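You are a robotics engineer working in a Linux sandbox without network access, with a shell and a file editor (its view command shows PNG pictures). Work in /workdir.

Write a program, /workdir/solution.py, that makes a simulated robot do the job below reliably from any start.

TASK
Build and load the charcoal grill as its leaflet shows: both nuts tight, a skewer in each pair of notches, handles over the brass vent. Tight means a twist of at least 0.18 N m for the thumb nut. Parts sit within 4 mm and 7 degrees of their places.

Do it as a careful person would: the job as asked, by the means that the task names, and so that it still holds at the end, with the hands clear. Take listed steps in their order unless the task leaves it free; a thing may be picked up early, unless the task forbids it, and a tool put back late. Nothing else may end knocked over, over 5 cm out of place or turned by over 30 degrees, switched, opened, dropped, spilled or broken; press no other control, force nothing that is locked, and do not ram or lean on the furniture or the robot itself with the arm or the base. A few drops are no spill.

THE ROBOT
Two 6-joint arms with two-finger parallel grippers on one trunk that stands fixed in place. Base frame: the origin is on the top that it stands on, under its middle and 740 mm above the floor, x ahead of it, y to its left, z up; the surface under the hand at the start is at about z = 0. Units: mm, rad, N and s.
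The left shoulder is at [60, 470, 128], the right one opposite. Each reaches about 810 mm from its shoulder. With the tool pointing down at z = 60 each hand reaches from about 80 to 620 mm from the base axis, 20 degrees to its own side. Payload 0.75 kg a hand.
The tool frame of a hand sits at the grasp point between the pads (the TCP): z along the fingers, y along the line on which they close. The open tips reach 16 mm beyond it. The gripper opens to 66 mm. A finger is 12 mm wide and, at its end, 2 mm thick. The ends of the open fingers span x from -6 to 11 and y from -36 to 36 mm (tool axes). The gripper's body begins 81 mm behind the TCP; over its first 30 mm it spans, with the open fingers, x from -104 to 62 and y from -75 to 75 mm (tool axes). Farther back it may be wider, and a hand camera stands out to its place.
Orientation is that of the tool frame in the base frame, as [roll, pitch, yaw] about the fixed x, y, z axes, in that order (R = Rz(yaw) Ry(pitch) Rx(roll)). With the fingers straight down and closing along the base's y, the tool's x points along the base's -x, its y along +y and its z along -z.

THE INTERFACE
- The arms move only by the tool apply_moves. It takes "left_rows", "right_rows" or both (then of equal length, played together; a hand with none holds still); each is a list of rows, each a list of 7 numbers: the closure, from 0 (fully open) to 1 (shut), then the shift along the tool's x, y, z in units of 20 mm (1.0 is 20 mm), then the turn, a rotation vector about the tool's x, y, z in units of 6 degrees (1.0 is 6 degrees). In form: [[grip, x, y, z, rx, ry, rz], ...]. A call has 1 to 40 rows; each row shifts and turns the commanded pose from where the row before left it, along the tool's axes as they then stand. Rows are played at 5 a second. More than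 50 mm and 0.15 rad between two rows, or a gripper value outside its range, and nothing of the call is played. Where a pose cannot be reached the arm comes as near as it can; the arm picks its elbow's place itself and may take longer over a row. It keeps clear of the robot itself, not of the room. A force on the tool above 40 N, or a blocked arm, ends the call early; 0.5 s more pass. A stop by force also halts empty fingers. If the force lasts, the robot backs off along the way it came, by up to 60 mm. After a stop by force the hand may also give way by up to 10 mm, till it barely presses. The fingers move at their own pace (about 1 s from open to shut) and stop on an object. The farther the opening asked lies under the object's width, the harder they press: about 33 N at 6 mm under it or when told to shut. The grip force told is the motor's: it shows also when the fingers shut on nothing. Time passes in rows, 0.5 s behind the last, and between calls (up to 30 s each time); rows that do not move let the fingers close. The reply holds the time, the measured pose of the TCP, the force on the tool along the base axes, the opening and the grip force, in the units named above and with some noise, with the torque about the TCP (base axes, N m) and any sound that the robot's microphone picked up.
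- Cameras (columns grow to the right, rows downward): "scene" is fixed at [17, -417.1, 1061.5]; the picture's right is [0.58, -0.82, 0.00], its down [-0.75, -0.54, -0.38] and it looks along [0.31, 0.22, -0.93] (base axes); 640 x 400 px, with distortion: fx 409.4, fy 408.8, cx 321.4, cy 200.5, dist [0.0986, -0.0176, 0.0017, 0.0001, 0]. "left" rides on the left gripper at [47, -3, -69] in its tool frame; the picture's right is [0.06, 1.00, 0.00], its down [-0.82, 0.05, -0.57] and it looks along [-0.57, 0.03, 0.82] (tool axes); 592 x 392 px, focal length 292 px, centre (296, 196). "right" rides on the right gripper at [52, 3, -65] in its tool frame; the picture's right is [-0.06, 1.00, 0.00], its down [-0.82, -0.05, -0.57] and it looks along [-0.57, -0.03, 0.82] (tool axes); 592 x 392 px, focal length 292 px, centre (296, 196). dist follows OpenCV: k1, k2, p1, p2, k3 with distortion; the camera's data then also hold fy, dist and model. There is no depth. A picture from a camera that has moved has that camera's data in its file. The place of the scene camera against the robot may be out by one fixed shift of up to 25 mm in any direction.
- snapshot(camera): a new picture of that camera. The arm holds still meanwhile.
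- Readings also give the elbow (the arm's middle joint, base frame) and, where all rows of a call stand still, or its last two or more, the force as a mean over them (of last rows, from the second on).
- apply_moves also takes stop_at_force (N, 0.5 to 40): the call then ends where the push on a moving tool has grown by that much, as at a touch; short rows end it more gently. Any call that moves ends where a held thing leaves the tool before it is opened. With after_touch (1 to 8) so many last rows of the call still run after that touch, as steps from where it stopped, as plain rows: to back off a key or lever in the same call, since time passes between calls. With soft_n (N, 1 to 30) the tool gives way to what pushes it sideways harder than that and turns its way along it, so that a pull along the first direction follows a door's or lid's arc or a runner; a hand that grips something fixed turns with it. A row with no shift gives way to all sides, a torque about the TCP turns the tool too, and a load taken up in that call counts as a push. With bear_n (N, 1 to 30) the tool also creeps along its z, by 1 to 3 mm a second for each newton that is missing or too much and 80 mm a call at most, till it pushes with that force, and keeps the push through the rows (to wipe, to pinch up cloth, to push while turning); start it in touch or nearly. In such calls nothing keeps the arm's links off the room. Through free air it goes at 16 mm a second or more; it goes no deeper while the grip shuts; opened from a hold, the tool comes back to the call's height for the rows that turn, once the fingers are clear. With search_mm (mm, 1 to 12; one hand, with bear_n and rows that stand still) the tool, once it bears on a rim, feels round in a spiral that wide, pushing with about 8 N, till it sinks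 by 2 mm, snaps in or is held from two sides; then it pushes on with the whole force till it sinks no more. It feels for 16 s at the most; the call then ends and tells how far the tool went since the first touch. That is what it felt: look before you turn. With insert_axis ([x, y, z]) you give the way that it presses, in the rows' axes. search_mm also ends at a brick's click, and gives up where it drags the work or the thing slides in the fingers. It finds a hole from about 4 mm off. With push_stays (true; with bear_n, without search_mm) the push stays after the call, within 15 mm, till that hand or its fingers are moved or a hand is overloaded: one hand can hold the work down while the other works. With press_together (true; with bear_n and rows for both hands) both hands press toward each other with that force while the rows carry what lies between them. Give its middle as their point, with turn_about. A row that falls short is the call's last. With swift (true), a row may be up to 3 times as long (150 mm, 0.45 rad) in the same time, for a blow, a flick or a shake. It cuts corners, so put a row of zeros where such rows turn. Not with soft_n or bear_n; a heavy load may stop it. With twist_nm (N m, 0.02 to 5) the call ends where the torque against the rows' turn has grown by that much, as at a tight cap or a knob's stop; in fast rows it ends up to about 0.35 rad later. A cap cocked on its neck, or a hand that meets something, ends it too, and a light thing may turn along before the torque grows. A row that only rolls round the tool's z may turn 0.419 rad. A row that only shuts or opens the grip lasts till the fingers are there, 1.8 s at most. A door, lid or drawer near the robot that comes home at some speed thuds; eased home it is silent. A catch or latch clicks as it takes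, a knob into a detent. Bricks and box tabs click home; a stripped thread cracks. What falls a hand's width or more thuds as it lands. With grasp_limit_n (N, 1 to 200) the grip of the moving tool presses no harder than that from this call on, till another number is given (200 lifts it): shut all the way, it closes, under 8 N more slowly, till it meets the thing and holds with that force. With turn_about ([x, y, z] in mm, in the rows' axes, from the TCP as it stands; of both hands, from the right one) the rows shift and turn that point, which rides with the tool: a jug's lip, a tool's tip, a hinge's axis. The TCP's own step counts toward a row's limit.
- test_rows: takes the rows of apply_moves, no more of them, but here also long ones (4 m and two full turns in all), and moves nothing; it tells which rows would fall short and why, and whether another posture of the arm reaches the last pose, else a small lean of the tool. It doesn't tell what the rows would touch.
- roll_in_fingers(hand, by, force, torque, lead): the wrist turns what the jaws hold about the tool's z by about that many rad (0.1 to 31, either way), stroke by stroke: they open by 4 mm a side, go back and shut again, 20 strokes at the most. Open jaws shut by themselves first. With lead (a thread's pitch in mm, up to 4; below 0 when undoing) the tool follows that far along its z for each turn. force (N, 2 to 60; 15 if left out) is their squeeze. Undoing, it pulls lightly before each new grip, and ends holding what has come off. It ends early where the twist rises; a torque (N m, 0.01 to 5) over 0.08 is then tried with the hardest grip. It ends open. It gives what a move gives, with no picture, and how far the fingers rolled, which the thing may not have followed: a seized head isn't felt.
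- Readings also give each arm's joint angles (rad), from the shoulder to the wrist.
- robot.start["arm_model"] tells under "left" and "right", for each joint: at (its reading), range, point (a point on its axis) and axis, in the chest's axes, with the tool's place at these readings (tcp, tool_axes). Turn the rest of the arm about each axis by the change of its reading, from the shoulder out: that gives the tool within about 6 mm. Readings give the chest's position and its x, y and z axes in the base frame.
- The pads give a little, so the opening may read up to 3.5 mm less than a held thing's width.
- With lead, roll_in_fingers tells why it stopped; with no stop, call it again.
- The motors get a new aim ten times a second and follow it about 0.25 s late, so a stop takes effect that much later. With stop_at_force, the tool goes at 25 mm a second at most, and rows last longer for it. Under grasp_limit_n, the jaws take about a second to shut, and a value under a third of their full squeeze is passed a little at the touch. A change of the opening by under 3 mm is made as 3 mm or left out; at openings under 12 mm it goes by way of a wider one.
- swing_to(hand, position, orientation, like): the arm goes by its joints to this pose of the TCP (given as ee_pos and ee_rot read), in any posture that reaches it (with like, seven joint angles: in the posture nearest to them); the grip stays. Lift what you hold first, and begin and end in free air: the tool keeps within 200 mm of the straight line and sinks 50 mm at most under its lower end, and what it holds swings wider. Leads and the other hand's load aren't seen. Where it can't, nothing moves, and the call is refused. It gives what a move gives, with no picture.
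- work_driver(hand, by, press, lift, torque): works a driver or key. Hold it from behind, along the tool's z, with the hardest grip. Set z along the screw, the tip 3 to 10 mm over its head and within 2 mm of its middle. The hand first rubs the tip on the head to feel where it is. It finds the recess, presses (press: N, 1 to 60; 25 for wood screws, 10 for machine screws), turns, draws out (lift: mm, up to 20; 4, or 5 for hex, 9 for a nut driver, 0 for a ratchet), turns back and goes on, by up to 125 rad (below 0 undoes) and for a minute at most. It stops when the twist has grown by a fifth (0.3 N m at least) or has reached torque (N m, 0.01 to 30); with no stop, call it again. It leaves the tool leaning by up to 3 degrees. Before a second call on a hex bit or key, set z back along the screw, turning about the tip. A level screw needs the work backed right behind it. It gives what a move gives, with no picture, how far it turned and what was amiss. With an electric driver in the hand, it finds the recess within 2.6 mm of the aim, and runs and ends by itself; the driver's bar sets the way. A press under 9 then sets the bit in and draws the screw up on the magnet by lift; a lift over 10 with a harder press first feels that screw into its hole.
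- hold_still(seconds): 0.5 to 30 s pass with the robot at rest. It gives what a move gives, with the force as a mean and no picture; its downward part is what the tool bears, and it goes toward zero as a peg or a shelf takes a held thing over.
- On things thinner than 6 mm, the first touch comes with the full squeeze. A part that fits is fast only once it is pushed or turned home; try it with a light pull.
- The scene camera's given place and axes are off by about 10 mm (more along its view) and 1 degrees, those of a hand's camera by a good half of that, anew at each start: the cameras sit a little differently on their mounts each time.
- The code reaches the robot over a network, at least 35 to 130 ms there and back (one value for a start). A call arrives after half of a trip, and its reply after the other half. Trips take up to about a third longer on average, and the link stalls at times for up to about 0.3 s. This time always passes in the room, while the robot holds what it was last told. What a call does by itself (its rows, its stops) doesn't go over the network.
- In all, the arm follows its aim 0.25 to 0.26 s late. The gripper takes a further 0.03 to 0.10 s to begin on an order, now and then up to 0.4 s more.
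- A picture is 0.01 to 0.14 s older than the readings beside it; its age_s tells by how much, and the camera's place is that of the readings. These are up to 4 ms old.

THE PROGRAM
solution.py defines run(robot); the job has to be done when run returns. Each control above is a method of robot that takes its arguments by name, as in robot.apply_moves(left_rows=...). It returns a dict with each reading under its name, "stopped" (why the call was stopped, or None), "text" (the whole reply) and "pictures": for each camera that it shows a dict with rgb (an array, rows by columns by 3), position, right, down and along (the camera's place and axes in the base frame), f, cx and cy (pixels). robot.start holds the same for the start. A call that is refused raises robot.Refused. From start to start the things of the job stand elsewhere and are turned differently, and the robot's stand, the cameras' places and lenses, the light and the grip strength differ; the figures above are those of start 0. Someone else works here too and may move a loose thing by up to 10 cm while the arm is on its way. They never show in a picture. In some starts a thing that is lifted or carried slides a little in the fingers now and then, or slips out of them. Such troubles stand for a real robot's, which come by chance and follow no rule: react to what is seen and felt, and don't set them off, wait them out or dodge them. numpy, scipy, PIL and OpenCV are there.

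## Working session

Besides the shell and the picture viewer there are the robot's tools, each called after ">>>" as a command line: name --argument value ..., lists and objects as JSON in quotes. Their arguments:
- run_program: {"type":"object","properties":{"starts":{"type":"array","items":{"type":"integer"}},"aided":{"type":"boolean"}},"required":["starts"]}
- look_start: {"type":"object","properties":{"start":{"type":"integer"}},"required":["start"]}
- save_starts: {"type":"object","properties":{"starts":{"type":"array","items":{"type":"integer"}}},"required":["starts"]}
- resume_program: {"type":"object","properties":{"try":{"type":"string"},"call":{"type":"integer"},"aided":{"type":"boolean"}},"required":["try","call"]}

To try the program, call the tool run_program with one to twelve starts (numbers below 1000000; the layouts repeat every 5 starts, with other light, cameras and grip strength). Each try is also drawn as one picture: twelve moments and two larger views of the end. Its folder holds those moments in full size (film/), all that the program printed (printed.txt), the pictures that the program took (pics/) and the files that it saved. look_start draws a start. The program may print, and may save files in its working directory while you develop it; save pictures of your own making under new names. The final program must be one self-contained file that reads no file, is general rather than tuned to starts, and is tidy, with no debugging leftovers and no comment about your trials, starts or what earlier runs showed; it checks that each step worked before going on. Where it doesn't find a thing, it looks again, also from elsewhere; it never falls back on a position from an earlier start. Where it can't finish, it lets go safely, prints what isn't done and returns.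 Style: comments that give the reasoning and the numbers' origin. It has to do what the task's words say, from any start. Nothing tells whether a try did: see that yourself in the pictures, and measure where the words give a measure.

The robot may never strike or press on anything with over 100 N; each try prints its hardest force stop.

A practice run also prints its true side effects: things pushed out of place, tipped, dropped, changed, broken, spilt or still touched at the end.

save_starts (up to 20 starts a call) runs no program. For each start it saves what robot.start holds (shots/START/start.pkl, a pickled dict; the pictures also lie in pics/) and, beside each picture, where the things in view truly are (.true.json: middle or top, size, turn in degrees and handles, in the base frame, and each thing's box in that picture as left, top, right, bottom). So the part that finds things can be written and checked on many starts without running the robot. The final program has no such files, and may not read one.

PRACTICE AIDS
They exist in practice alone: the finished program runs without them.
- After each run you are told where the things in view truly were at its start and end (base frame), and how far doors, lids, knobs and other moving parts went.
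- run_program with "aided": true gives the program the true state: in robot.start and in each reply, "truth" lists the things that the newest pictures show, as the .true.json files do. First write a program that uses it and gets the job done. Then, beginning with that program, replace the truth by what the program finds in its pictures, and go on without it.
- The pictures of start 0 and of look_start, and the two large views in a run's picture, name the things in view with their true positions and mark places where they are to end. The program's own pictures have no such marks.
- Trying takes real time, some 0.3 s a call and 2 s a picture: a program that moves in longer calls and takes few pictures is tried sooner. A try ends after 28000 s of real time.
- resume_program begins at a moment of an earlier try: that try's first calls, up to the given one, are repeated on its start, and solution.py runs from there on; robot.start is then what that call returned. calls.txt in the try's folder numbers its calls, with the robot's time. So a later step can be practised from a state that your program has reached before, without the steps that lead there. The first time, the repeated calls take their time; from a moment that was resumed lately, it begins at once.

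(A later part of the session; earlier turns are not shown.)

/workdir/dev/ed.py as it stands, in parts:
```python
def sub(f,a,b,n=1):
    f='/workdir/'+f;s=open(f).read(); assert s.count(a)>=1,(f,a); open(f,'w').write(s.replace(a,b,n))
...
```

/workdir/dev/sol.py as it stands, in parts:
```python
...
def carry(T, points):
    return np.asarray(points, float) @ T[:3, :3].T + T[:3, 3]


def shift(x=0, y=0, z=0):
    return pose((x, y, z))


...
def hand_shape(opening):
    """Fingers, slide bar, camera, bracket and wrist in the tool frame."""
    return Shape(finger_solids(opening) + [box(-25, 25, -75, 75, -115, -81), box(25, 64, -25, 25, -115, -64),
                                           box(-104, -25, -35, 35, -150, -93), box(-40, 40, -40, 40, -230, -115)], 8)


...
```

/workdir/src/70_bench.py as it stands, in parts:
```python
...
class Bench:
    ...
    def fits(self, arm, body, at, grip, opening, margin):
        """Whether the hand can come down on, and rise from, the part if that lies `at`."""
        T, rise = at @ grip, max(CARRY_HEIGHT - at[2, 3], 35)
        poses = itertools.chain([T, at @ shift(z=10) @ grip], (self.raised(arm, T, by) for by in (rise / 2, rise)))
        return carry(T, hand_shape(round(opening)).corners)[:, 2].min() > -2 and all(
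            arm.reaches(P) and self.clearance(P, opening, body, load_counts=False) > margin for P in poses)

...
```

```bash
cd /workdir; sed -n 1,260p src/70_bench.py
```

```text
# ---------------------------------------------------------------- both arms at the table

KIT = ["case", "grate"] + ["long brick", "skewer"] * 4 + ["log"] * 3 + ["short brick", "clamp", "nut", "rest"] * 2
TABLE = np.array([20, 820, -700, 480])  # the area within the arms' reach: x from, to, y from, to
CARRY_HEIGHT = 90  # hands and loads travel above the tallest loose part, a standing brick
EDGE_HELD = {"skewer": 0.1, "log": 0.04, "clamp": 0.04}  # held by edges, these may roll so far (rad)
PADS = (2, 0, 11)  # where the fingers hold a part, in the tool frame
FORK = 30  # the opening with which two fingertips push a thing straight
ELBOW_ROOM = 112  # from shoulder to wall, what the right arm needs to reach all of the kit

Grip = collections.namedtuple("Grip", "awkwardness T opening")
FAIR = 3  # the greatest awkwardness of a grip that is fit to build with


@functools.lru_cache(maxsize=None)
def grips(kind):
    """Tool poses in the part's frame with their openings, the least awkward first."""
    part, found = PARTS[kind], []
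    for yaw, pitch, lean, slide, opening in itertools.product(
            part.turns, (0, 7, -7, 15, -15, 25, -25, 35, -35, 48, -48), range(-part.lean, part.lean + 1, 3),
            {part.slide * k / 2 for k in range(-2, 3)}, part.openings):
        T = (flat(*part.tips, yaw * DEG) @ shift(x=slide) @ DOWN
             @ turn(x=lean * DEG) @ turn(y=pitch * DEG) @ shift(-2, 0, -16))
        lowest = carry(T, np.vstack(finger_solids(opening)))[:, 2].min()
        # Only a skewer shows in the fingers how far a leaning grip has rolled it.
        makeshift = abs(slide) > 40 or (lean != 0 and kind != "skewer")
        found.append(Grip(abs(pitch) / 15 + abs(lean) / 9 + abs(slide) / 25 + FAIR * makeshift,
                          shift(z=max(0, 2 - lowest)) @ T, opening))
    return sorted(found, key=lambda grip: (grip.awkwardness, -grip.opening))


def squared(kind, grip, hold):
    """A part's pose in the tool frame once the fingers have centred it and squared it to their pads."""
    pads = shift(*carry(grip.T, PADS))
    across = hold[:3, :3] @ unit(grip.T[:3, 1] * (1, 1, 0.5 * (kind in EDGE_HELD)))
    return shift(*(hold @ pads)[:3, 3] * (1, 0, 1)) @ turn(*np.cross(across, (0, 1, 0))) @ pose(R=hold[:3, :3]) @ inv(pads)


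def fingertips(lean, yaw, pitch=0):
    """The tool's pose with the ends of its fingers at the origin and its body leaning toward -y, in degrees."""
    return turn(x=lean * DEG) @ turn(z=yaw * DEG) @ DOWN @ turn(y=pitch * DEG) @ shift(-3.5, 0, -16)


def sides(body):
    """Frames on the table under a part's middle, with their y toward a long side, an end, and so on."""
    return [flat(*carry(body.T, body.shape.centre)[:2], 0, yaw_of(body.T) + k * np.pi / 2) for k in range(4)]


class Bench:
    """Knows what lies where, and moves the arms between those things."""

    def __init__(self, robot):
        self.right, self.left = Arm(robot, "right"), Arm(robot, "left")
        self.random = np.random.default_rng(0)
        self.loose, self.built = [], []
        self.lost_at = {}  # for each kind, where one last went missing
        self.own_body = [Body("mast", np.eye(4)), *[Body("arm stand", shift(60, y)) for y in (-470, 470)]]
        # Till the room has been measured, it is taken to be cramped.
        self.room = [Body("clutter", shift(z=130)), Body("wall", flat(590, 0)), Body("wall", flat(0, -555, 0, -np.pi / 2))]
        self.right.elbow_room = ELBOW_ROOM - 4

    @property
    def things(self):
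        return self.built + self.loose

    @property
    def scene(self):
        return self.things + [b for b in self.room if b.kind == "leaflet"]

    @property
    def obstacles(self):
        return self.things + self.room + self.own_body

    @property
    def missing(self):
        return list((collections.Counter(KIT) - collections.Counter(b.kind for b in self.things)).elements())

    # ---- finding a way

    def clearance(self, T, opening, load=None, hold=None, load_counts=True):
        """How far a hand at T, and the load that it holds, stay from everything else."""
        others = [b for b in self.obstacles if b is not load]
        movers = [(hand_shape(round(opening)), T)] + ([(load.shape, T @ hold)] if load and load_counts else [])
        return min(gap(shape, at, body) for shape, at in movers for body in others)

    def lowest(self, arm, T):
        points = carry(T, hand_shape(round(arm.opening)).corners)
        if arm.held:
            points = np.vstack([points, carry(T @ arm.hold, arm.held.shape.corners)])
        return points[:, 2].min()

    def raised(self, arm, T, by):
        """The tool pose so far above T, leaning about the fingertips where the arm needs that."""
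        radial = unit((T - arm.calibration.shoulder)[:2, 3])
        tips = shift(*carry(T, (0, 0, 16)))
        options = []
        for lean in np.array([0, -3, 3, -6, 6, -10, 10, -15, 15]) * DEG:
            options.append(shift(z=by) @ tips @ turn(-lean * radial[1], lean * radial[0]) @ inv(tips) @ T)
            if arm.reaches(options[-1]):
                return options[-1]
        return max(options, key=lambda P: arm.leeway(arm.joints_for(P)))

    def detours(self, arm, goal, tries):
        """Yields postures to go by: the goal itself, then ever higher above both ends, then any nearby."""
        yield goal
        for by, q in itertools.product((25, 60, 110), (arm.q, goal)):
            yield arm.joints_for(self.raised(arm, arm.calibration.tool(q), by))
        for _ in range(tries):
            bend = self.random.normal((0, 0, -0.1, 0, 0, 0), (0.15, 0.25, 0.2, 0.15, 0.2, 0.5))
            bend[2] -= 1.3 * bend[1]  # the elbow opens as the shoulder goes forward, which keeps the height
            yield arm.q + (goal - arm.q) * np.clip(self.random.uniform(-0.3, 1.3), 0, 1) + bend

    def route(self, arm, goal, tries=800):
        """Postures that lead to the goal posture clear of everything, or None."""
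        def room_at(q):
            T = arm.calibration.tool(q)
            return self.clearance(T, arm.opening, arm.held, arm.hold), self.lowest(arm, T), arm.leeway(q)

        def passable(a, b):
            way = np.linspace(b, a, int(np.abs((b - a) * (20, 20, 20, 10, 10, 5)).max()) + 2, endpoint=False)
            return all((room_at(q) >= needed).all() for q in way)

        needed = np.min([(15, CARRY_HEIGHT, 0), room_at(arm.q), room_at(goal)], axis=0) - 3
        # Paths grow from both ends till one posture is reached from both.
        trees = [[arm.q]], [[goal]]
        for via in self.detours(arm, goal, tries):
            joined = []
            for tree in trees:
                nearest = sorted(tree, key=lambda path: norm((path[-1] - via)[:5]))[:4]
                for path in sorted(nearest, key=len):
                    if passable(path[-1], via):
                        tree.append(path + [via])
                        joined.append(path)
                        break
            if len(joined) == 2:
                return joined[0][1:] + [via] * (via is not goal) + joined[1][::-1]
        return None

    @staticmethod
    def rest_posture(arm):
        return arm.joints_for(shift(380, 380 * arm.outward, 220) @ DOWN)

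    def go(self, arm, goal):
        postures = self.route(arm, goal)
        if postures is None:
            raise Trouble(f"the {arm.side} arm finds no free way")
        arm.swing(postures)

    def travel(self, arm, T):
        self.park(self.left if arm is self.right else self.right)
        self.go(arm, arm.joints_for(T))
        arm.reset_aim()

    def park(self, arm):
        if np.abs(arm.q - self.rest_posture(arm)).max() > 0.2:
            self.go(arm, self.rest_posture(arm))

    # ---- looking

    def look_at(self, arm, point, side=None):
        """A picture of the point from some free viewpoint, toward `side` of it if given; or no picture."""
        self.park(self.left if arm is self.right else self.right)
        if arm.closure and not arm.held:
            arm.set_fingers(66)
        for _ in range(3000):
            yaw, pitch, roll, distance = self.random.uniform((-np.pi, -0.6, -0.3, 220), (np.pi, 0.5, 0.3, 340))
            eye = arm.calibration.mount[:3, 3] + distance * np.array([-0.3, 0, 0.95])
            T = flat(*point, yaw) @ turn(y=pitch) @ DOWN @ turn(x=roll) @ shift(*-eye)
            q = arm.joints_for(T)
            if (arm.leeway(q) > 0 and T[1, 3] < 340 and self.lowest(arm, T) > 140
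                    and (side is None or unit(carry(T, arm.calibration.mount[:3, 3]) - point) @ side > 0.3)
                    and self.clearance(T, arm.opening, arm.held, arm.hold) > 12):
                postures = self.route(arm, q, 4)
                if postures:
                    arm.swing(postures)
                    view = arm.look()
                    if arm.held:
                        view.mask |= view.silhouette(arm.held.shape.solids, arm.held.T, 6)
                    return [view]
        return []

    def nearest_arm(self, point):
        return self.left if point[1] > 40 else self.right

    def sweep(self, every=1):
        """Pictures of the whole table, each arm covering its side."""
        targets = ([(self.right, x, y) for y in (-480, -400, -280, -160, -60, 30) for x in (230, 340, 470)]
                   + [(self.left, x, y) for y in (270, 170, 70, -60) for x in (200, 350, 480)])
        return [view for arm, x, y in targets[self.random.integers(every)::every]
                for view in self.look_at(arm, (x, y, 20))]

    def survey(self):
        """Looks the table over from many postures, which also calibrates arms and cameras."""
        views, calibrations = self.sweep(), [self.right.calibration, self.left.calibration]
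        calibrate_by_features(views, calibrations)
        self.room[1:2] = Survey(views, [], TABLE).room()
        for more in (True, True, False):
            self.adopt(views, discover(views, self.loose + self.room[1:-1] + self.own_body, self.missing, TABLE))
            if not (self.missing and more):
                break
            views += self.sweep(2)
        for _ in range(2):
            fit(views, self.scene, {b: ROUGHLY if b.kind == "skewer" else RESTING for b in self.loose},
                calibrations=calibrations)
        self.room = Survey(views, [], TABLE).room()
        # The sill is judged only from the table's edge: keep 12 mm more from it, as far as the job allows.
        room = -carry(inv(self.room[-1].T) @ self.right.calibration.shoulder, self.right.calibration.errors[6:9])[0]
        self.right.elbow_room = np.clip(ELBOW_ROOM, room - 12, room)
        dbg('survey', len(views), 'elbow room', self.right.elbow_room, self.missing, [(b.kind, b.T[:3, 3].round(), round(yaw_of(b.T) / DEG), round(float(support(views, self.scene, b)[0]), 2) if b in self.loose else 0) for b in self.loose + self.room])
        return views

    def adopt(self, views, found):
        """Adds parts that have been found to the loose ones."""
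        self.loose += found
        for body in found:
            body.T = flat(*body.T[:2, 3], body.T[2, 3] * (body.kind == "skewer"), yaw_of(body.T))
            if body.kind == "clamp":  # only its hole and pins show which way round it lies
                others = [b for b in self.scene if b is not body]
                body.T = max(body.T, body.T @ turn(z=np.pi), key=lambda T: support(views, others, Body("clamp", T)))
            dbg('found', body.kind, body.T[:3, 3], yaw_of(body.T) / DEG) if len(found) < 5 else 0

    def gone(self, views, body):
        """Whether the views show plainly that a part no longer lies where it is believed to."""
        views = [v for v in views if norm((v.T - body.T)[:2, 3]) < 220]
        others = [b for b in self.scene if b is not body]
        share, count = support(views, others, body)
        return count > 60 and share < 0.3 and refit(views, others, Body(body.kind, body.T), RESTING / 10) < 0.6

    def search(self, kind):
        """Looks for a part, round the point where it was last and then all over, and for whatever else has moved."""
        views, near = [], self.lost_at.get(kind)
        for radius in (None, None) if near is None else (60, 150, None):
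            if radius:
                for angle in self.random.uniform(0, 2) + np.arange(4) * np.pi / 2:
                    point = np.clip(near + radius * turn(z=angle)[:3, 0], (140, -500, 20), (520, 330, 20))
                    views += self.look_at(self.nearest_arm(near), point)
                area = np.repeat(near[:2], 2) + (radius + 100 + SHAPES[kind].radius) * np.array([-1, 1, -1, 1])
            else:
                views, area = views + self.sweep(2), TABLE
            for body in [b for b in self.loose if self.gone(views, b)]:
                self.forget(body)
            dbg('searching', self.missing, near)
            self.adopt(views, discover(views, self.obstacles, self.missing, area))
            for lost in [k for k in self.missing if k in self.lost_at and len(views) > 4]:
                self.loose += discover_fallen(views, self.obstacles, self.built, lost, self.lost_at[lost], self.random)
            dbgv(views[-4:], self.things, 'search')
            if kind not in self.missing:
                return

    def forget(self, body):
        self.loose.remove(body)
        self.lost_at[body.kind] = carry(body.T, body.shape.centre)

    def lose(self, body):
        self.forget(body)
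        self.search(body.kind)

    def check(self, arm, body):
```

```bash
cd /workdir; sed -n 261,490p src/70_bench.py
```

```text
        """Measures a part anew from where the hand is, and makes sure that nothing near it has been moved."""
        views, before = [arm.look()], body.T
        if refit(views, self.scene, body, RESTING, beside(before, 6)) < 0.5:
            body.T, moved = before, [body]
        else:
            moved = [b for b in self.loose if self.gone(views, b)]
        dbg(' check', body.kind, between(before, body.T), [(b.kind, *np.round(support(views, self.scene, b), 2).tolist()) for b in self.loose if norm((b.T - body.T)[:3, 3]) < 150])
        dbgv(views[0], self.things, 'check')
        if moved:
            self.lose(moved[0])
            raise Trouble(f"a {moved[0].kind} was not where it had been")

    def lift_clear(self, arm):
        """Raises the hand and its load straight up to where they may travel."""
        T = arm.tool
        above = {by: self.raised(arm, T, by) for by in range(max(0, int(CARRY_HEIGHT - self.lowest(arm, T))), 140, 5)}
        by = max((by for by in above if arm.reaches(above[by], -2)), default=0,
                 key=lambda by: min(12, self.clearance(above[by], arm.opening, arm.held, arm.hold)))
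        if by or not arm.reaches(T, -4):
            arm.glide(self.raised(arm, T, by / 2), self.raised(arm, T, by), pace=15)

    # ---- taking and putting down

    def fits(self, arm, body, at, grip, opening, margin):
        """Whether the hand can come down on, and rise from, the part if that lies `at`."""
        T, rise = at @ grip, max(CARRY_HEIGHT - at[2, 3], 35)
        poses = itertools.chain([T, at @ shift(z=10) @ grip], (self.raised(arm, T, by) for by in (rise / 2, rise)))
        return carry(T, hand_shape(round(opening)).corners)[:, 2].min() > -2 and all(
            arm.reaches(P) and self.clearance(P, opening, body, load_counts=False) > margin for P in poses)

    def ways_to_take(self, arm, body, at, options, margins=(4, 1.5)):
        """Yields those of the grips that the arm has on the part: fair ones first, and roomy ones."""
        for makeshift, margin, grip in itertools.product((False, True), margins, options):
            if makeshift == (grip.awkwardness > FAIR) and self.fits(arm, body, at, grip.T, grip.opening, margin):
                yield grip

    def take(self, arm, body, grip):
        """Picks the part up, looking at it twice more on the way down."""
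        part = PARTS[body.kind]
        dbg(' grip', arm.side, grip.opening, (np.arcsin(grip.T[2, :2]) / DEG).round(), carry(grip.T, (2, 0, 16)).round())
        over = shift(z=body.shape.high[2] - part.tips[2] + 4)
        T = body.T @ over @ grip.T
        self.travel(arm, self.raised(arm, T, max(35 - over[2, 3], CARRY_HEIGHT + 10 - carry(T, (0, 0, 16))[2])))
        arm.set_fingers(grip.opening, part.squeeze)
        self.check(arm, body)
        arm.settle(body.T @ over @ grip.T, 1.5)
        self.check(arm, body)
        arm.settle(body.T @ grip.T, 1.0)
        arm.set_fingers(0, part.squeeze)
        dbg(' gripped', body.kind, arm.opening)
        if not -5 < arm.opening - part.width < 3.5:
            arm.set_fingers(grip.opening)
            raise Trouble(f"the fingers missed the {body.kind}")
        arm.held, arm.origin = body, body.T
        arm.hold = squared(body.kind, grip, inv(arm.tool) @ body.T)
        self.lift_clear(arm)
        self.measure_hold(arm)

    def measure_hold(self, arm):
        """Looks whether the part has sunk or swivelled between the pads; returns the picture."""
        view, body = arm.look(), arm.held
        seen = Body(body.kind, body.T, shift(*carry(inv(arm.hold), PADS)))
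        others = [b for b in self.scene if b is not body]
        # Steps are written along the pads, across them and upward, and sorted into the part's axes.
        order = [0, 1, 2, 3, 4, 5] if abs(arm.hold[1, 1]) > 0.7 else [1, 0, 2, 4, 3, 5]
        spread = np.array([0.15, 0.7, 3, EDGE_HELD.get(body.kind, 0.015), 0.06, 0.015])[order]
        guesses = [seen.moved(np.array([0, 0, -sunk, 0, swivel, 0])[order])
                   for sunk, swivel in ((5, 0), (0, 0), (10, 0), (0, 0.15), (0, -0.15))]
        unmoved = refit([view], others, seen, np.r_[0.2, 0.2, 0.15, FIXED[3:]], [], [COARSE_TO_FINE])
        seen.T = guesses[0]
        moved = refit([view], others, seen, spread, guesses[1:])
        dbg(' hold', body.kind, between(body.T, seen.T) * [1, 1, 1, 57, 57, 57] * (moved > max(unmoved + 0.2, 0.4)), round(float(unmoved), 2), round(float(moved), 2), arm.opening)
        # From so near the camera errs by more than the grip did, so a change has to fit far better.
        if moved > max(unmoved + 0.2, 0.4):
            body.T, arm.hold = seen.T, inv(arm.tool) @ seen.T
        dbgv(view, self.things, 'hold')
        if max(moved, unmoved) < 0.4:
            raise Trouble(f"the {body.kind} does not lie right in the fingers")
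        return view

    @staticmethod
    def lower(arm, goal, press):
        """Lowers the held part onto its goal; returns how far above the goal it has stopped."""
        left = arm.held.T[2, 3] - goal[2, 3]
        while True:
            aim = max(left - 12, -press)
            arm.glide(shift(z=aim) @ goal @ inv(arm.hold), pace=5)
            before, left = left, arm.held.T[2, 3] - goal[2, 3]
            if aim == -press or left > before - 6:
                return left

    def let_go(self, arm, opening):
        arm.set_fingers(opening, PARTS[arm.held.kind].squeeze)
        arm.held = None
        self.lift_clear(arm)

    def free_spots(self, body):
        """Yields poses for the part on the open table between the arms, the handiest first."""
        points = sorted(itertools.product(range(120, 400, 20), range(-60, 141, 20)),
                        key=lambda p: np.hypot(p[0] - 60, 470 + abs(p[1])) + 0.5 * max(0, 200 - p[0]))
        for (x, y), yaw, flip in itertools.product(points, (0, 30, -30, 60, -60, 90), (0, 1)):
            spot = flat(x, y, 0, yaw * DEG + np.pi * (flip + (body.T[0, 0] < 0)))
            if all(gap(body.shape, spot, b.with_room) > 20 for b in self.scene + self.own_body if b is not body):
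                yield spot

    def relocate(self, body, wanted):
        """Brings the part to where the right hand has a wanted grip on it; False if neither arm can."""
        ways = sorted(((arm, grip) for arm in (self.left, self.right)
                       for grip in itertools.islice(self.ways_to_take(arm, body, body.T, grips(body.kind)), 3)),
                      key=lambda way: way[1].awkwardness)
        for allowance, (arm, grip) in itertools.product((0.5, FAIR), ways):
            options = [g for g in wanted if g.awkwardness <= wanted[0].awkwardness + allowance]
            carrying = inv(squared(body.kind, grip, inv(grip.T)))
            for spot in itertools.islice(self.free_spots(body), 300):
                if (self.fits(arm, body, spot, carrying, PARTS[body.kind].width + 10, 8)
                        and next(self.ways_to_take(self.right, body, spot, options, [8]), None)):
                    self.take(arm, body, grip)
                    self.put_down(arm, spot)
                    return True
        return False

    def put_aside(self, arm):
        """Lays the held part on a free spot, or back where it came from."""
        body, grip = arm.held, inv(arm.hold)
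        spots = [] if body.kind == "skewer" else self.free_spots(body)  # food goes back on its tray
        self.put_down(arm, next((s for s in spots if self.fits(arm, body, s, grip, arm.opening + 10, 8)), arm.origin))

    def put_down(self, arm, spot):
        body = arm.held
        dbg(' spot', spot[:2, 3], round(yaw_of(spot) / DEG))
        self.travel(arm, self.raised(arm, spot @ inv(arm.hold), CARRY_HEIGHT))
        with contextlib.suppress(Trouble):  # it has to go down however it lies
            self.measure_hold(arm)
        T = spot @ inv(arm.hold)
        arm.glide(self.raised(arm, T, CARRY_HEIGHT / 2), shift(z=6) @ T, pace=15, learn=True)
        self.lower(arm, spot, 2)
        self.let_go(arm, PARTS[body.kind].width + 10)
        body.T = flat(*body.T[:2, 3], spot[2, 3], yaw_of(body.T))

    # ---- setting up what has toppled

    def free_path(self, arm, body, opening, paths):
        """The first of the tool's paths that touches nothing but the part, or None."""
        return next((p for p in paths if all(self.fits(arm, body, np.eye(4), T, opening, 1) for T in p)), None)

    def stroke(self, arm, opening, path):
        """Comes down to the path's start and follows it slowly."""
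        arm.set_fingers(opening)
        self.go(arm, arm.joints_for(self.raised(arm, path[0], CARRY_HEIGHT)))
        arm.reset_aim()
        arm.settle(path[0], 1.2)
        arm.glide(*path[1:], pace=4)

    def nudge(self, body, opening, paths):
        """Strokes the part along one of the paths, with either hand; False if none is free."""
        for arm, other in itertools.permutations((self.right, self.left)):
            path = self.free_path(arm, body, opening, paths)
            if path:
                dbg(' nudge', arm.side, path[-1][:3, 3] - path[0][:3, 3], path[0][:3, 2])
                self.park(other)
                self.stroke(arm, opening, path)
                self.lift_clear(arm)
                return True
        return False

    def roll_up(self, rest):
        """Rolls a rest from its side onto its foot, as one rolls a pencil under a finger."""
        frame = min(sides(rest), key=lambda F: F[:, 1] @ rest.T[:, 2])
        return self.nudge(rest, 0, [[frame @ shift(x, y, z) @ fingertips(*angles) for y, z in ((4, 20), (4, 11.5), (26, 11.5))]
                                    for *angles, x in itertools.product((0, 20, -20), (0, 180), (0, 20, -20), (0, 60, -60))])

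    def way_to_tip(self, brick, frame):
        """The arms and their paths that tip a flat brick at this frame up toward its y, or None."""
        def paths(points, *leans):
            # The fingers touch it with the corners of their ends, which are 10 mm wide.
            return ([frame @ shift(*p) @ fingertips(lean, yaw) @ shift(x=5 * np.sign(lean * yaw)) for p in points]
                    for lean in leans for yaw in (-90 * np.sign(lean), 90 * np.sign(lean)))

        lifter, stop = (self.right, self.left) if frame[1, 1] > 0 else (self.left, self.right)
        # The aim lies 5 mm deep in its narrow side. As it rises, its far edge slides back by its thickness.
        arc = [carry(shift(y=39 - 18 * t) @ turn(x=-t * np.pi / 2), (0, 5 - 78, 12)) for t in np.linspace(0, 1, 10)]
        bar = self.free_path(stop, brick, FORK, paths([(0, 52, 7), (0, 39, 7)], -40, -30, -22))
        lift = bar and self.free_path(lifter, brick, FORK, paths([(0, -48, 12), *arc], 40, 30, 22))
        if lift and gap(hand_shape(FORK), lift[-1], Body("hand", bar[-1], shape=hand_shape(FORK))) > 4:
            return lifter, lift, stop, bar
        return None

    def stand_up(self, brick):
        """A flat brick is too wide for the jaws, so one hand swings it up against the other's fingers."""
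        way = next(filter(None, (self.way_to_tip(brick, frame) for frame in sides(brick)[::2])), None)
        if not way:
            return self.shove(brick)
        lifter, lift, stop, bar = way
        dbg(' tipping', lifter.side, lift[-1][2, 0], bar[0][2, 0])
        self.park(lifter)
        self.stroke(stop, FORK, bar)
        self.own_body.append(Body("hand", bar[-1], shape=hand_shape(FORK)))
        try:
            self.stroke(lifter, FORK, lift)
            stop.glide(bar[0])
            self.lift_clear(lifter)
            self.park(lifter)
        finally:
            self.own_body.pop()
        self.lift_clear(stop)
        return True

    def shove(self, brick):
        """Pushes a flat brick to where both hands get at it, or at least nearer to the open table."""
        def remoteness(T):
            return norm(T[:2, 3] - (140, 70))

        options, frames = [], sides(brick)
        for frame, half in zip(frames, (39, brick.shape.high[0]) * 2):
            for by in range(25, 151, 25):
                move = frame @ shift(y=by) @ inv(frame)
                if any(gap(brick.shape, move @ brick.T, b) < 0 for b in self.obstacles if b is not brick):
                    break
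                done = any(self.way_to_tip(brick, move @ F) for F in frames[::2])
                if done or remoteness(move @ frame) < remoteness(frame) - 10:
                    options.append((not done, remoteness(move @ frame), [
                        [frame @ shift(0, y - half - 7, 6) @ fingertips(lean, yaw) @ turn(x=tilt * DEG) for y in (-6, by / 2, by)]
                        for tilt in (0, 12, -12) for lean in (10, 0, 25, 40) for yaw in (90, -90)]))
        return any(self.nudge(brick, FORK, paths) for *_, paths in sorted(options, key=lambda option: option[:2]))
```

```bash
cd /workdir; cat src/80_job.py
```

```text
# ---------------------------------------------------------------- the job

# The leaflet's steps: each part and its place in the case's frame, whose -y side has the vent.
STEPS = ([("long brick", flat(54.3 * a, 53.3 * b, FLOOR)) for b in (1, -1) for a in (1, -1)]
         + [("short brick", flat(98 * a, 0, FLOOR, np.pi / 2)) for a in (1, -1)]
         + [("grate", flat(0, 0, HEARTH))]
         + [("log", flat(x, 0, HEARTH + 8, np.pi / 2)) for x in (55, -55, 0)]
         + [("clamp", flat((STUD_X - 15.5) * a, 0, CLAMP_TOP - 15, a * np.pi / 2)) for a in (1, -1)]
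         + [("nut", flat(STUD_X * a, 0, CLAMP_TOP + THREAD)) for a in (1, -1)]
         + [("rest", flat(0, PIN_Y * b, CLAMP_TOP)) for b in (1, -1)]
         + [("skewer", flat(x, 0, CLAMP_TOP + 3, np.pi / 2)) for x in NOTCHES])

# How a part goes in: the turns in which it looks alike, the height over its seat from which it
# is led with care, the height down to which it feels its way, how far the aim goes on past the
# seat, how far above the seat the part may stop, and the opening that lets it go.
Fitting = collections.namedtuple("Fitting", "turns entry feel_to press slack opening")
FITTINGS = {
    "long brick": Fitting((0, 180), HEARTH + 4 - FLOOR, None, 1.5, 4, 28),
    "short brick": Fitting((0, 180), HEARTH + 4 - FLOOR, None, 1.5, 4, 28),
    "grate": Fitting((0, 180), 54, None, 1.5, 4, 48),
    "log": Fitting((0, 180), 46, None, -4, 11, 35),  # let go early: fingers on its ribs would drag the grate
    "clamp": Fitting((0,), 13.5, 5, 1.5, 4, 65),  # it meets its stud 12.7 mm above its seat
    "nut": Fitting(range(0, 360, 30), 4, None, 1.5, 2, 36),
    "rest": Fitting((0, 180), 13, 5, 1.5, 4, 24),  # it meets the clamps' pins 12 mm above its seat
    "skewer": Fitting((0,), 9, None, -0.5, 4, 18),  # pressed down, it would see-saw on the near rest
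}

# Rests lie on the clamps' pins and skewers in the rests' notches: those points, in their own parts' frames.
BEARINGS = {"rest": ("clamp", [(x, 15.5, 15) for x in (-PIN_Y, PIN_Y)]),
            "skewer": ("rest", [(x, 0, 12) for x in NOTCHES])}

# Where a part is tried when it catches: a sunflower spiral with about 1.2 mm between neighbours,
# since a clamp has 1 mm of play on its stud.
TRIALS = [(0, 0)] + [0.65 * np.sqrt(k + 1) * turn(z=2.4 * k)[:2, 0] for k in range(1, 20)]

Track = collections.namedtuple("Track", "over near lead_in seat finish")


def rolled(T, degrees):
    """A skewer's pose, turned about its rod."""
    return T @ shift(z=ROD) @ turn(x=degrees * DEG) @ shift(z=-ROD)


def tracks(kind, place):
    """For each way round that the part may lie, its poses on the way in, in the case's frame."""
    a, b = np.sign(place[:2, 3])
    seats, found = [place @ turn(z=angle * DEG) for angle in FITTINGS[kind].turns], []
    if kind == "skewer":
        # Its rod has 16 flats. Let go on the edge between two, it would start rolling.
        seats = [rolled(place, 10), rolled(place, -10)]
    for seat in seats:
        entry = shift(z=FITTINGS[kind].entry) @ seat
        near, rise, lead_in = shift(z=10) @ entry, shift(z=17), [shift(z=2.5) @ entry]
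        if kind == "long brick":
            # It comes down over the hearth and goes sideways to the wall. Two in a row have
            # only 3 mm of play, so it bears lightly on the case's end all the way.
            near, rise = shift(-4 * a, -22 * b) @ entry, shift(z=60)
            lead_in = [shift(2.5 * a, y * b) @ entry for y in (-22, -8, 1)]
            seat = shift(x=1.5 * a) @ seat
        elif kind == "short brick":
            # It comes down askew; turning square then pushes the long bricks out to the walls.
            near, rise = shift(x=-40 * a) @ entry @ turn(z=40 * DEG), shift(z=60)
            lead_in = [shift(x=-40 * a) @ entry, entry]
        elif kind == "clamp":
            rise = shift(-45 * a, 0, 19)  # from there the camera sees the stud beside it
        elif kind == "skewer":
            lead_in = [shift(z=6) @ seat, shift(z=0.5) @ seat]
        # A nut is turned by a sixth of a turn, bearing down, so that it bites before it is let go.
        finish = [seat @ flat(0, 0, -2.5, -by) for by in np.linspace(0.1, 1, 7) if kind == "nut"]
        found.append(Track(rise @ near, near, lead_in, seat, finish))
    return found


class Job(Bench):
    """Builds and loads the grill."""

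    def __init__(self, robot):
        super().__init__(robot)
        self.case = None
        self.placed = None  # the part that is in its place but not yet found good

    def begin(self):
        """Finds the kit and takes the case as the frame of the work, with the brass vent on its -y side."""
        views = self.survey()
        if "case" in self.missing:
            raise Trouble("the case was not found")
        case = next(b for b in self.loose if b.kind == "case")
        plate = np.array([(x, -66.5, z) for x in range(-36, 37, 6) for z in (26, 47)])
        for tried in range(8):
            if tried > 1:  # the survey showed it on neither side
                views = views + self.look_at(self.right, carry(case.T, plate.mean(0)), -case.T[:3, 1])
            dbg(' vent', tried, tints(colours(views, self.scene, case, plate))["brass"].sum())
            if tints(colours(views, self.scene, case, plate))["brass"].sum() > 8:
                self.case = case
                self.loose.remove(case)
                self.built.append(case)
                return
            case.T = case.T @ turn(z=np.pi)
        raise Trouble("the vent was not seen")

    def grill(self):
        """Case, bricks and clamps as one body, and the rest of the scene."""
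        firm = [b for b in self.built if b.kind in ("case", "long brick", "short brick", "clamp")]
        shape = Shape([carry(inv(self.case.T) @ b.T, solid) for b in firm for solid in b.shape.solids], 4)
        return Body("case", self.case.T, shape=shape), [b for b in self.scene if b not in firm]

    def grill_has_moved(self, view, place):
        grill, others = self.grill()
        share = refit([view], others, grill, RESTING)
        dbg(' sight', between(self.case.T @ place, grill.T @ place) * [1, 1, 1, 57, 57, 57], support([view], others, grill))
        return (len(view.visible(grill, others)) > 40
                and (share < 0.45 or norm(((grill.T - self.case.T) @ place)[:2, 3]) > 2.5))

    def look_at_grill(self):
        return [view for side in (1, -1)
                for view in self.look_at(self.right, carry(self.case.T, (0, 0, 80)), side * self.case.T[:3, 0])]

    def locate_grill(self, views):
        """Measures the grill anew from two sides: it stands loose and may have been nudged or moved."""
        grill, others = self.grill()
        guesses = []
        for _ in range(3):
            views, grill.T = views + self.look_at_grill(), self.case.T
            share = refit(views, others, grill, RESTING, guesses)
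            dbg(' grill', between(self.case.T, grill.T) * [1, 1, 1, 57, 57, 57], share)
            if share > 0.5:
                change = between(self.case.T, grill.T)
                if norm(change[:2]) + STUD_X * abs(change[5]) < 1.5:
                    change *= 0.4  # so small a change is mostly noise
                move = self.case.T @ step(change) @ inv(self.case.T)
                for body in self.built + [self.placed] * bool(self.placed):
                    body.T = move @ body.T
                return views
            area = np.repeat(self.case.T[:2, 3], 2) + (-270, 270, -270, 270)
            guesses = [T @ turn(z=np.pi * (T[:3, 0] @ self.case.T[:3, 0] < 0))
                       for _, T in Survey(views, [], area).candidates("case", grill.shape, np.eye(4), 4)]
        raise Trouble("the grill is not to be seen")

    def room_to_build(self, body, track, grip):
        """The right arm's least leeway on the track with this grip; far below 0 if the hand would touch something."""
        arm, fitting = self.right, FITTINGS[body.kind]
        poses = [track.near, *track.lead_in, shift(z=max(0, -fitting.press)) @ track.seat]
        leeway = min(arm.leeway(arm.joints_for(self.case.T @ T @ grip)) for T in poses + track.finish[::3])
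        free = leeway > -8 and self.fits(arm, body, self.case.T @ poses[-1], grip, fitting.opening - 4, -1)
        return leeway if free else leeway - 100

    def grips_for(self, body, place):
        """The best grips with which the right hand can build the part in."""
        found, ways_in = [], tracks(body.kind, place)
        for grip in grips(body.kind):
            if grip.awkwardness > min([FAIR] + [best.awkwardness + 1.7 for best in found[:1]]):
                break
            if any(self.room_to_build(body, track, grip.T) > 2 for track in ways_in):
                found.append(grip)
        return found

    def fetch(self, kind, place):
        """Gets a part of this kind into the right hand, if need be by way of a better spot."""
        for _ in range(10):
            if kind in self.missing:
                self.search(kind)
            # One that lies amiss on the grill has to be put right; else the nearest to the right arm is best.
            parts = sorted((b for b in self.loose if b.kind == kind), key=lambda b: norm(b.T[:2, 3] - (60, -300)))
            parts = [b for b in parts if b.T[2, 3] > FLOOR - 4 and norm((b.T - self.case.T)[:2, 3]) < 140] or parts
            for body in (b for b in parts if not b.toppled):
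                wanted = self.grips_for(body, place)
                for _ in range(3):
                    grip = next(self.ways_to_take(self.right, body, body.T, wanted), None)
                    if grip:
                        return self.take(self.right, body, grip)
                    if not self.relocate(body, wanted):
                        break
            if not any(self.free_up(body) for body in parts):
                break
        raise Trouble(f"no hand gets a grip on the {kind}")

    def free_up(self, body):
        """Sets a toppled part upright, or else moves a neighbour out of its way; False if neither can be done."""
        remedy = {"long brick": self.stand_up, "short brick": self.stand_up, "rest": self.roll_up}.get(body.kind)
        if body.toppled and remedy and remedy(body):
            self.lose(body)
            return True
        gaps = {b: gap(b.shape, b.T, body.with_room) for b in self.loose
                if b is not body and not b.toppled and b.kind != "skewer"}  # food stays on its tray
        return any(self.relocate(b, grips(b.kind)[:12]) for b in sorted(gaps, key=gaps.get) if gaps[b] < 20)

    def lined_up(self, place, bearer, points):
        """The place, moved onto the line through the two bearings that belong to it."""
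        near, far = sorted((min(carry(inv(self.case.T @ place) @ b.T, points), key=lambda p: abs(p[1]))
                            for b in self.built if b.kind == bearer), key=lambda p: p[0])
        dbg(' pins', near, far)
        return place @ flat(*(near + far)[:2] * (0.25, 0.5), 0, np.arctan2(*(far - near)[1::-1]))

    def put_in(self, place):
        """Leads the part in the right hand into its place and lets go."""
        arm, body = self.right, self.right.held
        fitting, correction = FITTINGS[body.kind], np.eye(4)

        def tool_for(T):
            return self.case.T @ correction @ T @ inv(arm.hold)

        track = max(tracks(body.kind, place), key=lambda t: (min(8, self.room_to_build(body, t, inv(arm.hold))),
                                                             -abs(arm.joints_for(tool_for(t.seat))[5])))
        self.travel(arm, self.raised(arm, tool_for(track.over), 0))
        if self.grill_has_moved(self.measure_hold(arm), place):
            self.locate_grill([])
            self.travel(arm, self.raised(arm, tool_for(track.over), 0))
        if body.kind == "clamp":
            # Seen from nearly the same posture, the stud shares the arm's remaining error.
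            case = Body("case", self.case.T)
            fit([arm.look()], [b for b in self.scene if b is not self.case], {case: np.r_[2, 2, FIXED[2:]]}, slack=FIXED)
            correction = inv(self.case.T) @ case.T
            dbg(' stud', correction[:3, 3] @ place[:3, :3])
        arm.glide(tool_for(track.near), learn=True)
        view = self.measure_hold(arm)
        if body.kind == "skewer":
            # The rests have lengthwise play, so they are measured in the same picture as the skewer.
            fit([view], self.scene, {b: np.r_[2, FIXED[1:]] for b in self.built if b.kind == "rest"}, slack=FIXED)
            dbgv(view, self.things, 'rests')
        if body.kind in BEARINGS:
            correction = self.lined_up(place, *BEARINGS[body.kind]) @ inv(place)
        for T in track.lead_in:
            if "brick" not in body.kind:
                arm.settle(tool_for(T))
            elif arm.glide(tool_for(T), pace=6) > 8:
                raise Trouble(f"the {body.kind} meets something on its way in")
        goal = self.case.T @ correction @ track.seat
        dbg(' led in', between(goal, body.T))
        self.lower_into(arm, goal, fitting)
        self.placed = body
        if track.finish:
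            arm.glide(*map(tool_for, track.finish))
        self.let_go(arm, fitting.opening)
        body.T = goal

    def lower_into(self, arm, goal, fitting):
        """Lowers the held part into its seat; where it catches, lifts it and tries a little aside."""
        above = fitting.entry
        for x, y in TRIALS:
            spot = goal @ shift(x, y)
            if x or y:
                free = shift(z=min(above + 1, fitting.entry) + 2.5) @ spot @ inv(arm.hold)
                arm.glide(shift(z=6) @ arm.tool, shift(z=10) @ free)
                arm.settle(free)
            if fitting.feel_to is None or arm.feel_down(arm.held.T[2, 3] - goal[2, 3] - fitting.feel_to):
                self.lower(arm, spot, fitting.press)
            above = arm.held.T[2, 3] - goal[2, 3]
            dbg(' lowered', round(x, 1), round(y, 1), above, between(goal, arm.held.T), arm.opening)
            if above < fitting.slack:
                # The hand is down, but the part may have stayed behind, sliding in the fingers.
                self.measure_hold(arm)
                off = between(goal, arm.held.T)
                if off[2] < max(fitting.slack, 4) and norm(off[3:5]) < 8 * DEG:
                    return
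        raise Trouble(f"the {arm.held.kind} does not go in")

    def misfit(self, body, place):
        """How far a part has come to rest off its place, in multiples of the 4 mm and 7 degrees allowed."""
        views = [self.right.look()]
        for _ in range(2):
            views = self.locate_grill(views)
            goal = min((self.case.T @ place @ turn(z=t * DEG) for t in FITTINGS[body.kind].turns),
                       key=lambda T: norm(between(T, body.T)[3:]))
            middle = shift(*body.shape.centre)
            guesses = [rolled(goal, a) for a in (34, -34, 56, -56, 79, -79)] if body.kind == "skewer" else beside(goal, 6)
            share = refit(views, self.scene, body, TUMBLED, guesses)
            off = between(goal @ middle, body.T @ middle)
            dbg(' placed', body.kind, off * [1, 1, 1, 57, 57, 57], share)
            dbgv(views[-3:], self.things, 'placed')
            if body.kind in ("skewer", "log"):
                off[3] = 0
            if body.kind == "long brick":
                off[0] *= 2  # it has to leave room for its neighbour
            misfit = max(norm(off[:3]) / 4, norm(off[3:]) / (7 * DEG)) if share > 0.5 else np.inf
            if misfit < 0.8:
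                break
        return misfit, goal

    def install(self, kind, place):
        """Does one step of the leaflet and checks it."""
        if not self.placed:
            self.fetch(kind, place)
            self.put_in(place)
        body = self.placed
        if kind == "nut":
            misfit, goal = 0 if self.tighten(self.right, body) else np.inf, body.T
        else:
            misfit, goal = self.misfit(body, place)
        self.placed = None
        if misfit == np.inf:
            self.lose(body)
        if misfit > 2 or misfit > 1 and any(self.ways_to_take(self.right, body, body.T, self.grips_for(body, place))):
            raise Trouble(f"the {kind} does not sit in its place")
        if misfit > 1:
            print(f"A {kind} sits a little off its place, where the fingers can't get at it.")
        body.T = goal
        self.loose.remove(body)
        self.built.append(body)

    def tighten(self, arm, nut):
        """Screws a started nut down till it lies on its clamp and has twice borne the full twist.

        Returns False if the nut is not on its stud.
        """
        borne, spread = 0, np.array([2, 2, 3, 1e-3, 1e-3, 1e-3])
        for _ in range(12):
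            views = [arm.look()]
            if refit(views, self.scene, nut, spread) < 0.5:
                nut.T = self.case.T @ shift(np.sign((inv(self.case.T) @ nut.T)[0, 3]) * STUD_X, 0, nut.T[2, 3])
                views = self.locate_grill(views)
                if refit(views, self.scene, nut, spread) < 0.5:
                    return False
            height = nut.T[2, 3] - CLAMP_TOP
            dbg(' nut', (inv(self.case.T) @ nut.T)[:3, 3], height, borne, support(views, self.scene, nut))
            dbgv(views[0], self.things, 'nut')
            if borne > 1 and height < THREAD / 2:
                # The nut drags its clamp round by a few degrees, and with it the pins for the rests.
                clamp = min((b for b in self.built if b.kind == "clamp"), key=lambda b: norm((b.T - nut.T)[:3, 3]))
                before = clamp.T
                refit(self.locate_grill(views), self.scene, clamp, RESTING / 10)
                dbg(' clamp', between(before, clamp.T) * [1, 1, 1, 57, 57, 57])
                return True
            # The wrist's axis goes through the nut, as upright as the elbow's room allows.
            upright = shift(*nut.T[:3, 3] + (0, 0, 2)) @ DOWN @ shift(z=-16)
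            T = self.raised(arm, upright @ turn(z=-arm.joints_for(upright)[5]), 0)
            arm.set_fingers(40)
            self.travel(arm, self.raised(arm, T, 20))
            arm.settle(T)
            if borne or self.run_down(arm, nut):
                arm.spin(-1)
                borne = borne + 1 if arm.twist() else 0
            arm.glide(self.raised(arm, arm.tool @ turn(z=-arm.q[5] / 2), 25))
        raise Trouble("a nut does not get tight")

    @staticmethod
    def run_down(arm, nut):
        """Turns the nut by up to three full strokes of the wrist; True if it begins to resist."""
        start = arm.tool
        for _ in range(3):
            arm.spin(-2.7)
            arm.set_fingers(0)
            resists = arm.spin(2.7, PITCH, twist_nm=0.12)
            dbg('  stroke', arm.q[5], arm.opening, (arm.tool - nut.T)[:3, 3], bool(resists))
            nut.T = shift(z=-PITCH * (arm.q[5] + 2.7) / (2 * np.pi)) @ nut.T
            arm.set_fingers(40)
            # A hand that has crept off the stud's axis would drag the loose case along.
            if resists or norm((arm.tool - start)[:2, 3]) > 2:
                break
        return bool(resists)

    # ---- coping with trouble

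    def recover(self):
        """Gets both hands empty and clear, and finds again what has fallen."""
        for arm in (self.right, self.left):
            arm.wait(1)
            body = arm.held
            if body and not arm.lost_hold and body is not self.placed:
                self.lift_clear(arm)
                self.put_aside(arm)
                continue
            arm.held = None
            arm.set_fingers(min(arm.opening + 12, 66) if arm.closure == 1 else arm.opening)
            self.lift_clear(arm)
            if body and body is not self.placed:
                self.lose(body)

    def attempt(self, action, *arguments):
        """Tries an action till it works, recovering after each trouble; False if it never does."""
        for tried in range(8):
            try:
                if tried:
                    self.recover()
                action(*arguments)
                return True
            except (Trouble, self.right.robot.Refused) as trouble:
                dbg('TROUBLE', trouble, self)
                print(f"Trouble: {trouble}.")
        return False

    def withdraw(self):
        self.recover()
        self.park(self.right)
        self.park(self.left)


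def run(robot):
    job, steps = Job(robot), list(STEPS)
    if job.attempt(job.begin):
        while steps and job.attempt(job.install, *steps[0]):
            steps.pop(0)
    job.attempt(job.withdraw)
    print("Not done: " + ", ".join(kind for kind, _ in steps) if steps else "The grill is built and loaded.")
```

```bash
cd /workdir/dev; cat ed.py build.py; cat > e1.py <<'E'
from ed import *
sub('src/70_bench.py','''        """The first of the tool's paths that touches nothing but the part, or None."""
        return next((p for p in paths if all(self.fits(arm, body, np.eye(4), T, opening, 1) for T in p)), None)
''','''        """The first of the tool's paths that, kept 4.5 mm over the table, touches nothing but the part; or None."""
        for path in paths:
            path = [shift(z=max(0, 4.5 - carry(T, hand_shape(opening).corners)[:, 2].min())) @ T for T in path]
            if all(self.fits(arm, body, np.eye(4), T, opening, 1) for T in path):
                return path
        return None
''')
E
python e1.py; python build.py; cat h.py | head -40
```

```text
def sub(f,a,b,n=1):
    f='/workdir/'+f;s=open(f).read(); assert s.count(a)>=1,(f,a); open(f,'w').write(s.replace(a,b,n))
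def cut(f,a,b,new):
    """replace from the start of a up to (not including) b; b None = end"""
    f='/workdir/'+f;s=open(f).read();i=s.index(a);j=len(s) if b is None else s.index(b,i);open(f,'w').write(s[:i]+new+s[j:])
import glob,os,re
def build(out='/workdir/dev/sol.py'):
    s=''.join(open(f).read() for f in sorted(glob.glob('/workdir/src/[0-9]*.py')))
    if out.endswith('sol.py'): s+='\n\ndef dbg(*a): print(*a)\ndef dbgv(*a): pass\n'
    else: s=re.sub(r'^ *dbgv?\(.*\n','',s,flags=re.M)
    if not os.path.exists(out) or open(out).read()!=s: open(out,'w').write(s)
if __name__=='__main__':
    import sys; build(*sys.argv[1:])
import os;os.environ['OMP_NUM_THREADS']=os.environ['OPENBLAS_NUM_THREADS']='1'
import sys,pickle,json,time; sys.path.insert(0,'/workdir/dev')
import build;build.build()
import sol
from sol import *
cv2.setNumThreads(1)
np.set_printoptions(precision=2,suppress=True,linewidth=200)
def reading(o,h): return pose(o[h+'_ee_pos'],Rotation.from_euler('xyz',o[h+'_ee_rot']).as_matrix())
def load(run):
    log=pickle.load(open(f'/workdir/runs/{run}/log.pkl','rb'));s=log[0][2];out=[]
    C={h:Calibration(shift(60,470 if h=='left' else -470,128),inv(reading(s,h))@View.stated_pose(s['pictures'][h])) for h in('right','left')}
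    for i,(n,kw,o) in enumerate(log):
        if 'left_ee_pos' in o: last=o
        if n=='snapshot' and kw['camera']!='scene':
            h=kw['camera'];p=o['pictures'][h];p['rgb']=cv2.imread(f'/workdir/runs/{run}/'+p['rgb'])[...,::-1].copy()
            v=View(p,C[h]);v.h=h;v.i=i;v.opening=last[h+'_opening'];out.append(v)
    return out,C,log
NAMES={'grill case':'case','long firebrick':'long brick','short firebrick':'short brick','fire grate':'grate','charcoal log':'log','brick clamp':'clamp','skewer rest':'rest','tuna skewer':'skewer'}
def tobody(t):
    k=NAMES[t['name']];T=flat(*t['centre'][:2],t['foot_top_z'][0],(t['yaw']+(90 if k in('log','clamp','skewer') else 0))*DEG)
    return Body(k,T@shift(15) if k=='skewer' else T)
def truth(st):
    D={}
    for s in range(st%5,20,5):
        for c in('scene','left','right'):
            for t in json.load(open(f'/workdir/shots/{s}/pics/000_{c}.true.json'))['things']:
                if t['name'] in NAMES: D[(t['name'],*t['centre'])]=t
    B=[]
    for b in map(tobody,D.values()):
        if all(norm(b.T[:3,3]-o.T[:3,3])>10 for o in B):B.append(b)
    return B
def gam(rgb,g=1.3): return np.clip((rgb/255.)**(1/g)*255,0,255).astype(np.uint8)
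def draw(v,scene,scale=1.5,g=1.3,only=None):
    im=gam(v.rgb,g);im[(v.mask>0)&(cv2.erode(v.mask,np.ones((3,3)))==0)]=(0,255,255)
    im=cv2.resize(im,None,fx=scale,fy=scale,interpolation=cv2.INTER_CUBIC)
    for b in only or scene:
        i=v.visible(b,scene)
        for u in (v.project(carry(b.T,b.shape.points[i]))+.5)*scale-.5: cv2.circle(im,(int(u[0]*16),int(u[1]*16)),10,(255,0,255),-1,cv2.LINE_AA,4)
    return im
def save(im,f='/workdir/v/a.png'): cv2.imwrite(f,np.ascontiguousarray(im[...,::-1]))
```

>>> resume_program --try "053_start47" --call 153 --aided true

```text
start 47: the program ran to its end; ended at 881 s after 158 calls; force stops 0; side effects: none; picture: runs/057_start47/film.png
truly, at the start (base frame, mm): grill case middle [270.0, -140.0, 53.0], turned -98.0 degrees; long firebrick middle [256.0, 42.0, 39.0], turned 2.0 degrees; long firebrick middle [233.0, 103.0, 39.0], turned -13.0 degrees; long firebrick middle [447.0, 46.0, 39.0], turned 1.0 degrees; long firebrick middle [407.0, 100.0, 39.0], turned -6.0 degrees; short firebrick middle [231.0, 153.0, 39.0], turned -11.0 degrees; short firebrick middle [346.0, 173.0, 39.0], turned -23.0 degrees; fire grate middle [459.0, -471.0, 9.0], turned -86.0 degrees; charcoal log middle [497.0, -20.0, 13.0], turned 13.0 degrees; charcoal log middle [484.0, -153.0, 13.0], turned 9.0 degrees; charcoal log middle [489.0, -242.0, 13.0], turned -12.0 degrees; brick clamp middle [194.0, 246.0, 14.0], turned -117.0 degrees; brick clamp middle [589.0, 129.0, 14.0], turned -58.0 degrees; skewer rest middle [382.0, -159.0, 10.0], turned -97.0 degrees; skewer rest middle [437.0, -166.0, 10.0], turned -90.0 degrees; tuna skewer middle [276.0, -363.0, 15.0], turned -89.0 degrees
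truly, at the end (base frame, mm): grill case middle [270.0, -140.0, 53.0], turned -98.0 degrees; long firebrick middle [315.0, -200.0, 55.0], turned 82.0 degrees; long firebrick middle [144.0, 110.0, 9.0], turned 34.0 degrees; long firebrick middle [447.0, 46.0, 39.0], turned 1.0 degrees; long firebrick middle [407.0, 100.0, 39.0], turned -6.0 degrees; short firebrick middle [231.0, 153.0, 39.0], turned -11.0 degrees; short firebrick middle [346.0, 173.0, 39.0], turned -23.0 degrees; fire grate middle [459.0, -471.0, 9.0], turned -86.0 degrees; charcoal log middle [497.0, -20.0, 13.0], turned 13.0 degrees; charcoal log middle [484.0, -153.0, 13.0], turned 9.0 degrees; charcoal log middle [489.0, -242.0, 13.0], turned -12.0 degrees; brick clamp middle [194.0, 246.0, 14.0], turned -117.0 degrees; brick clamp middle [589.0, 129.0, 14.0], turned -58.0 degrees; skewer rest middle [382.0, -159.0, 10.0], turned -97.0 degrees; skewer rest middle [437.0, -166.0, 10.0], turned -90.0 degrees; tuna skewer middle [276.0, -363.0, 15.0], turned -89.0 degrees
```

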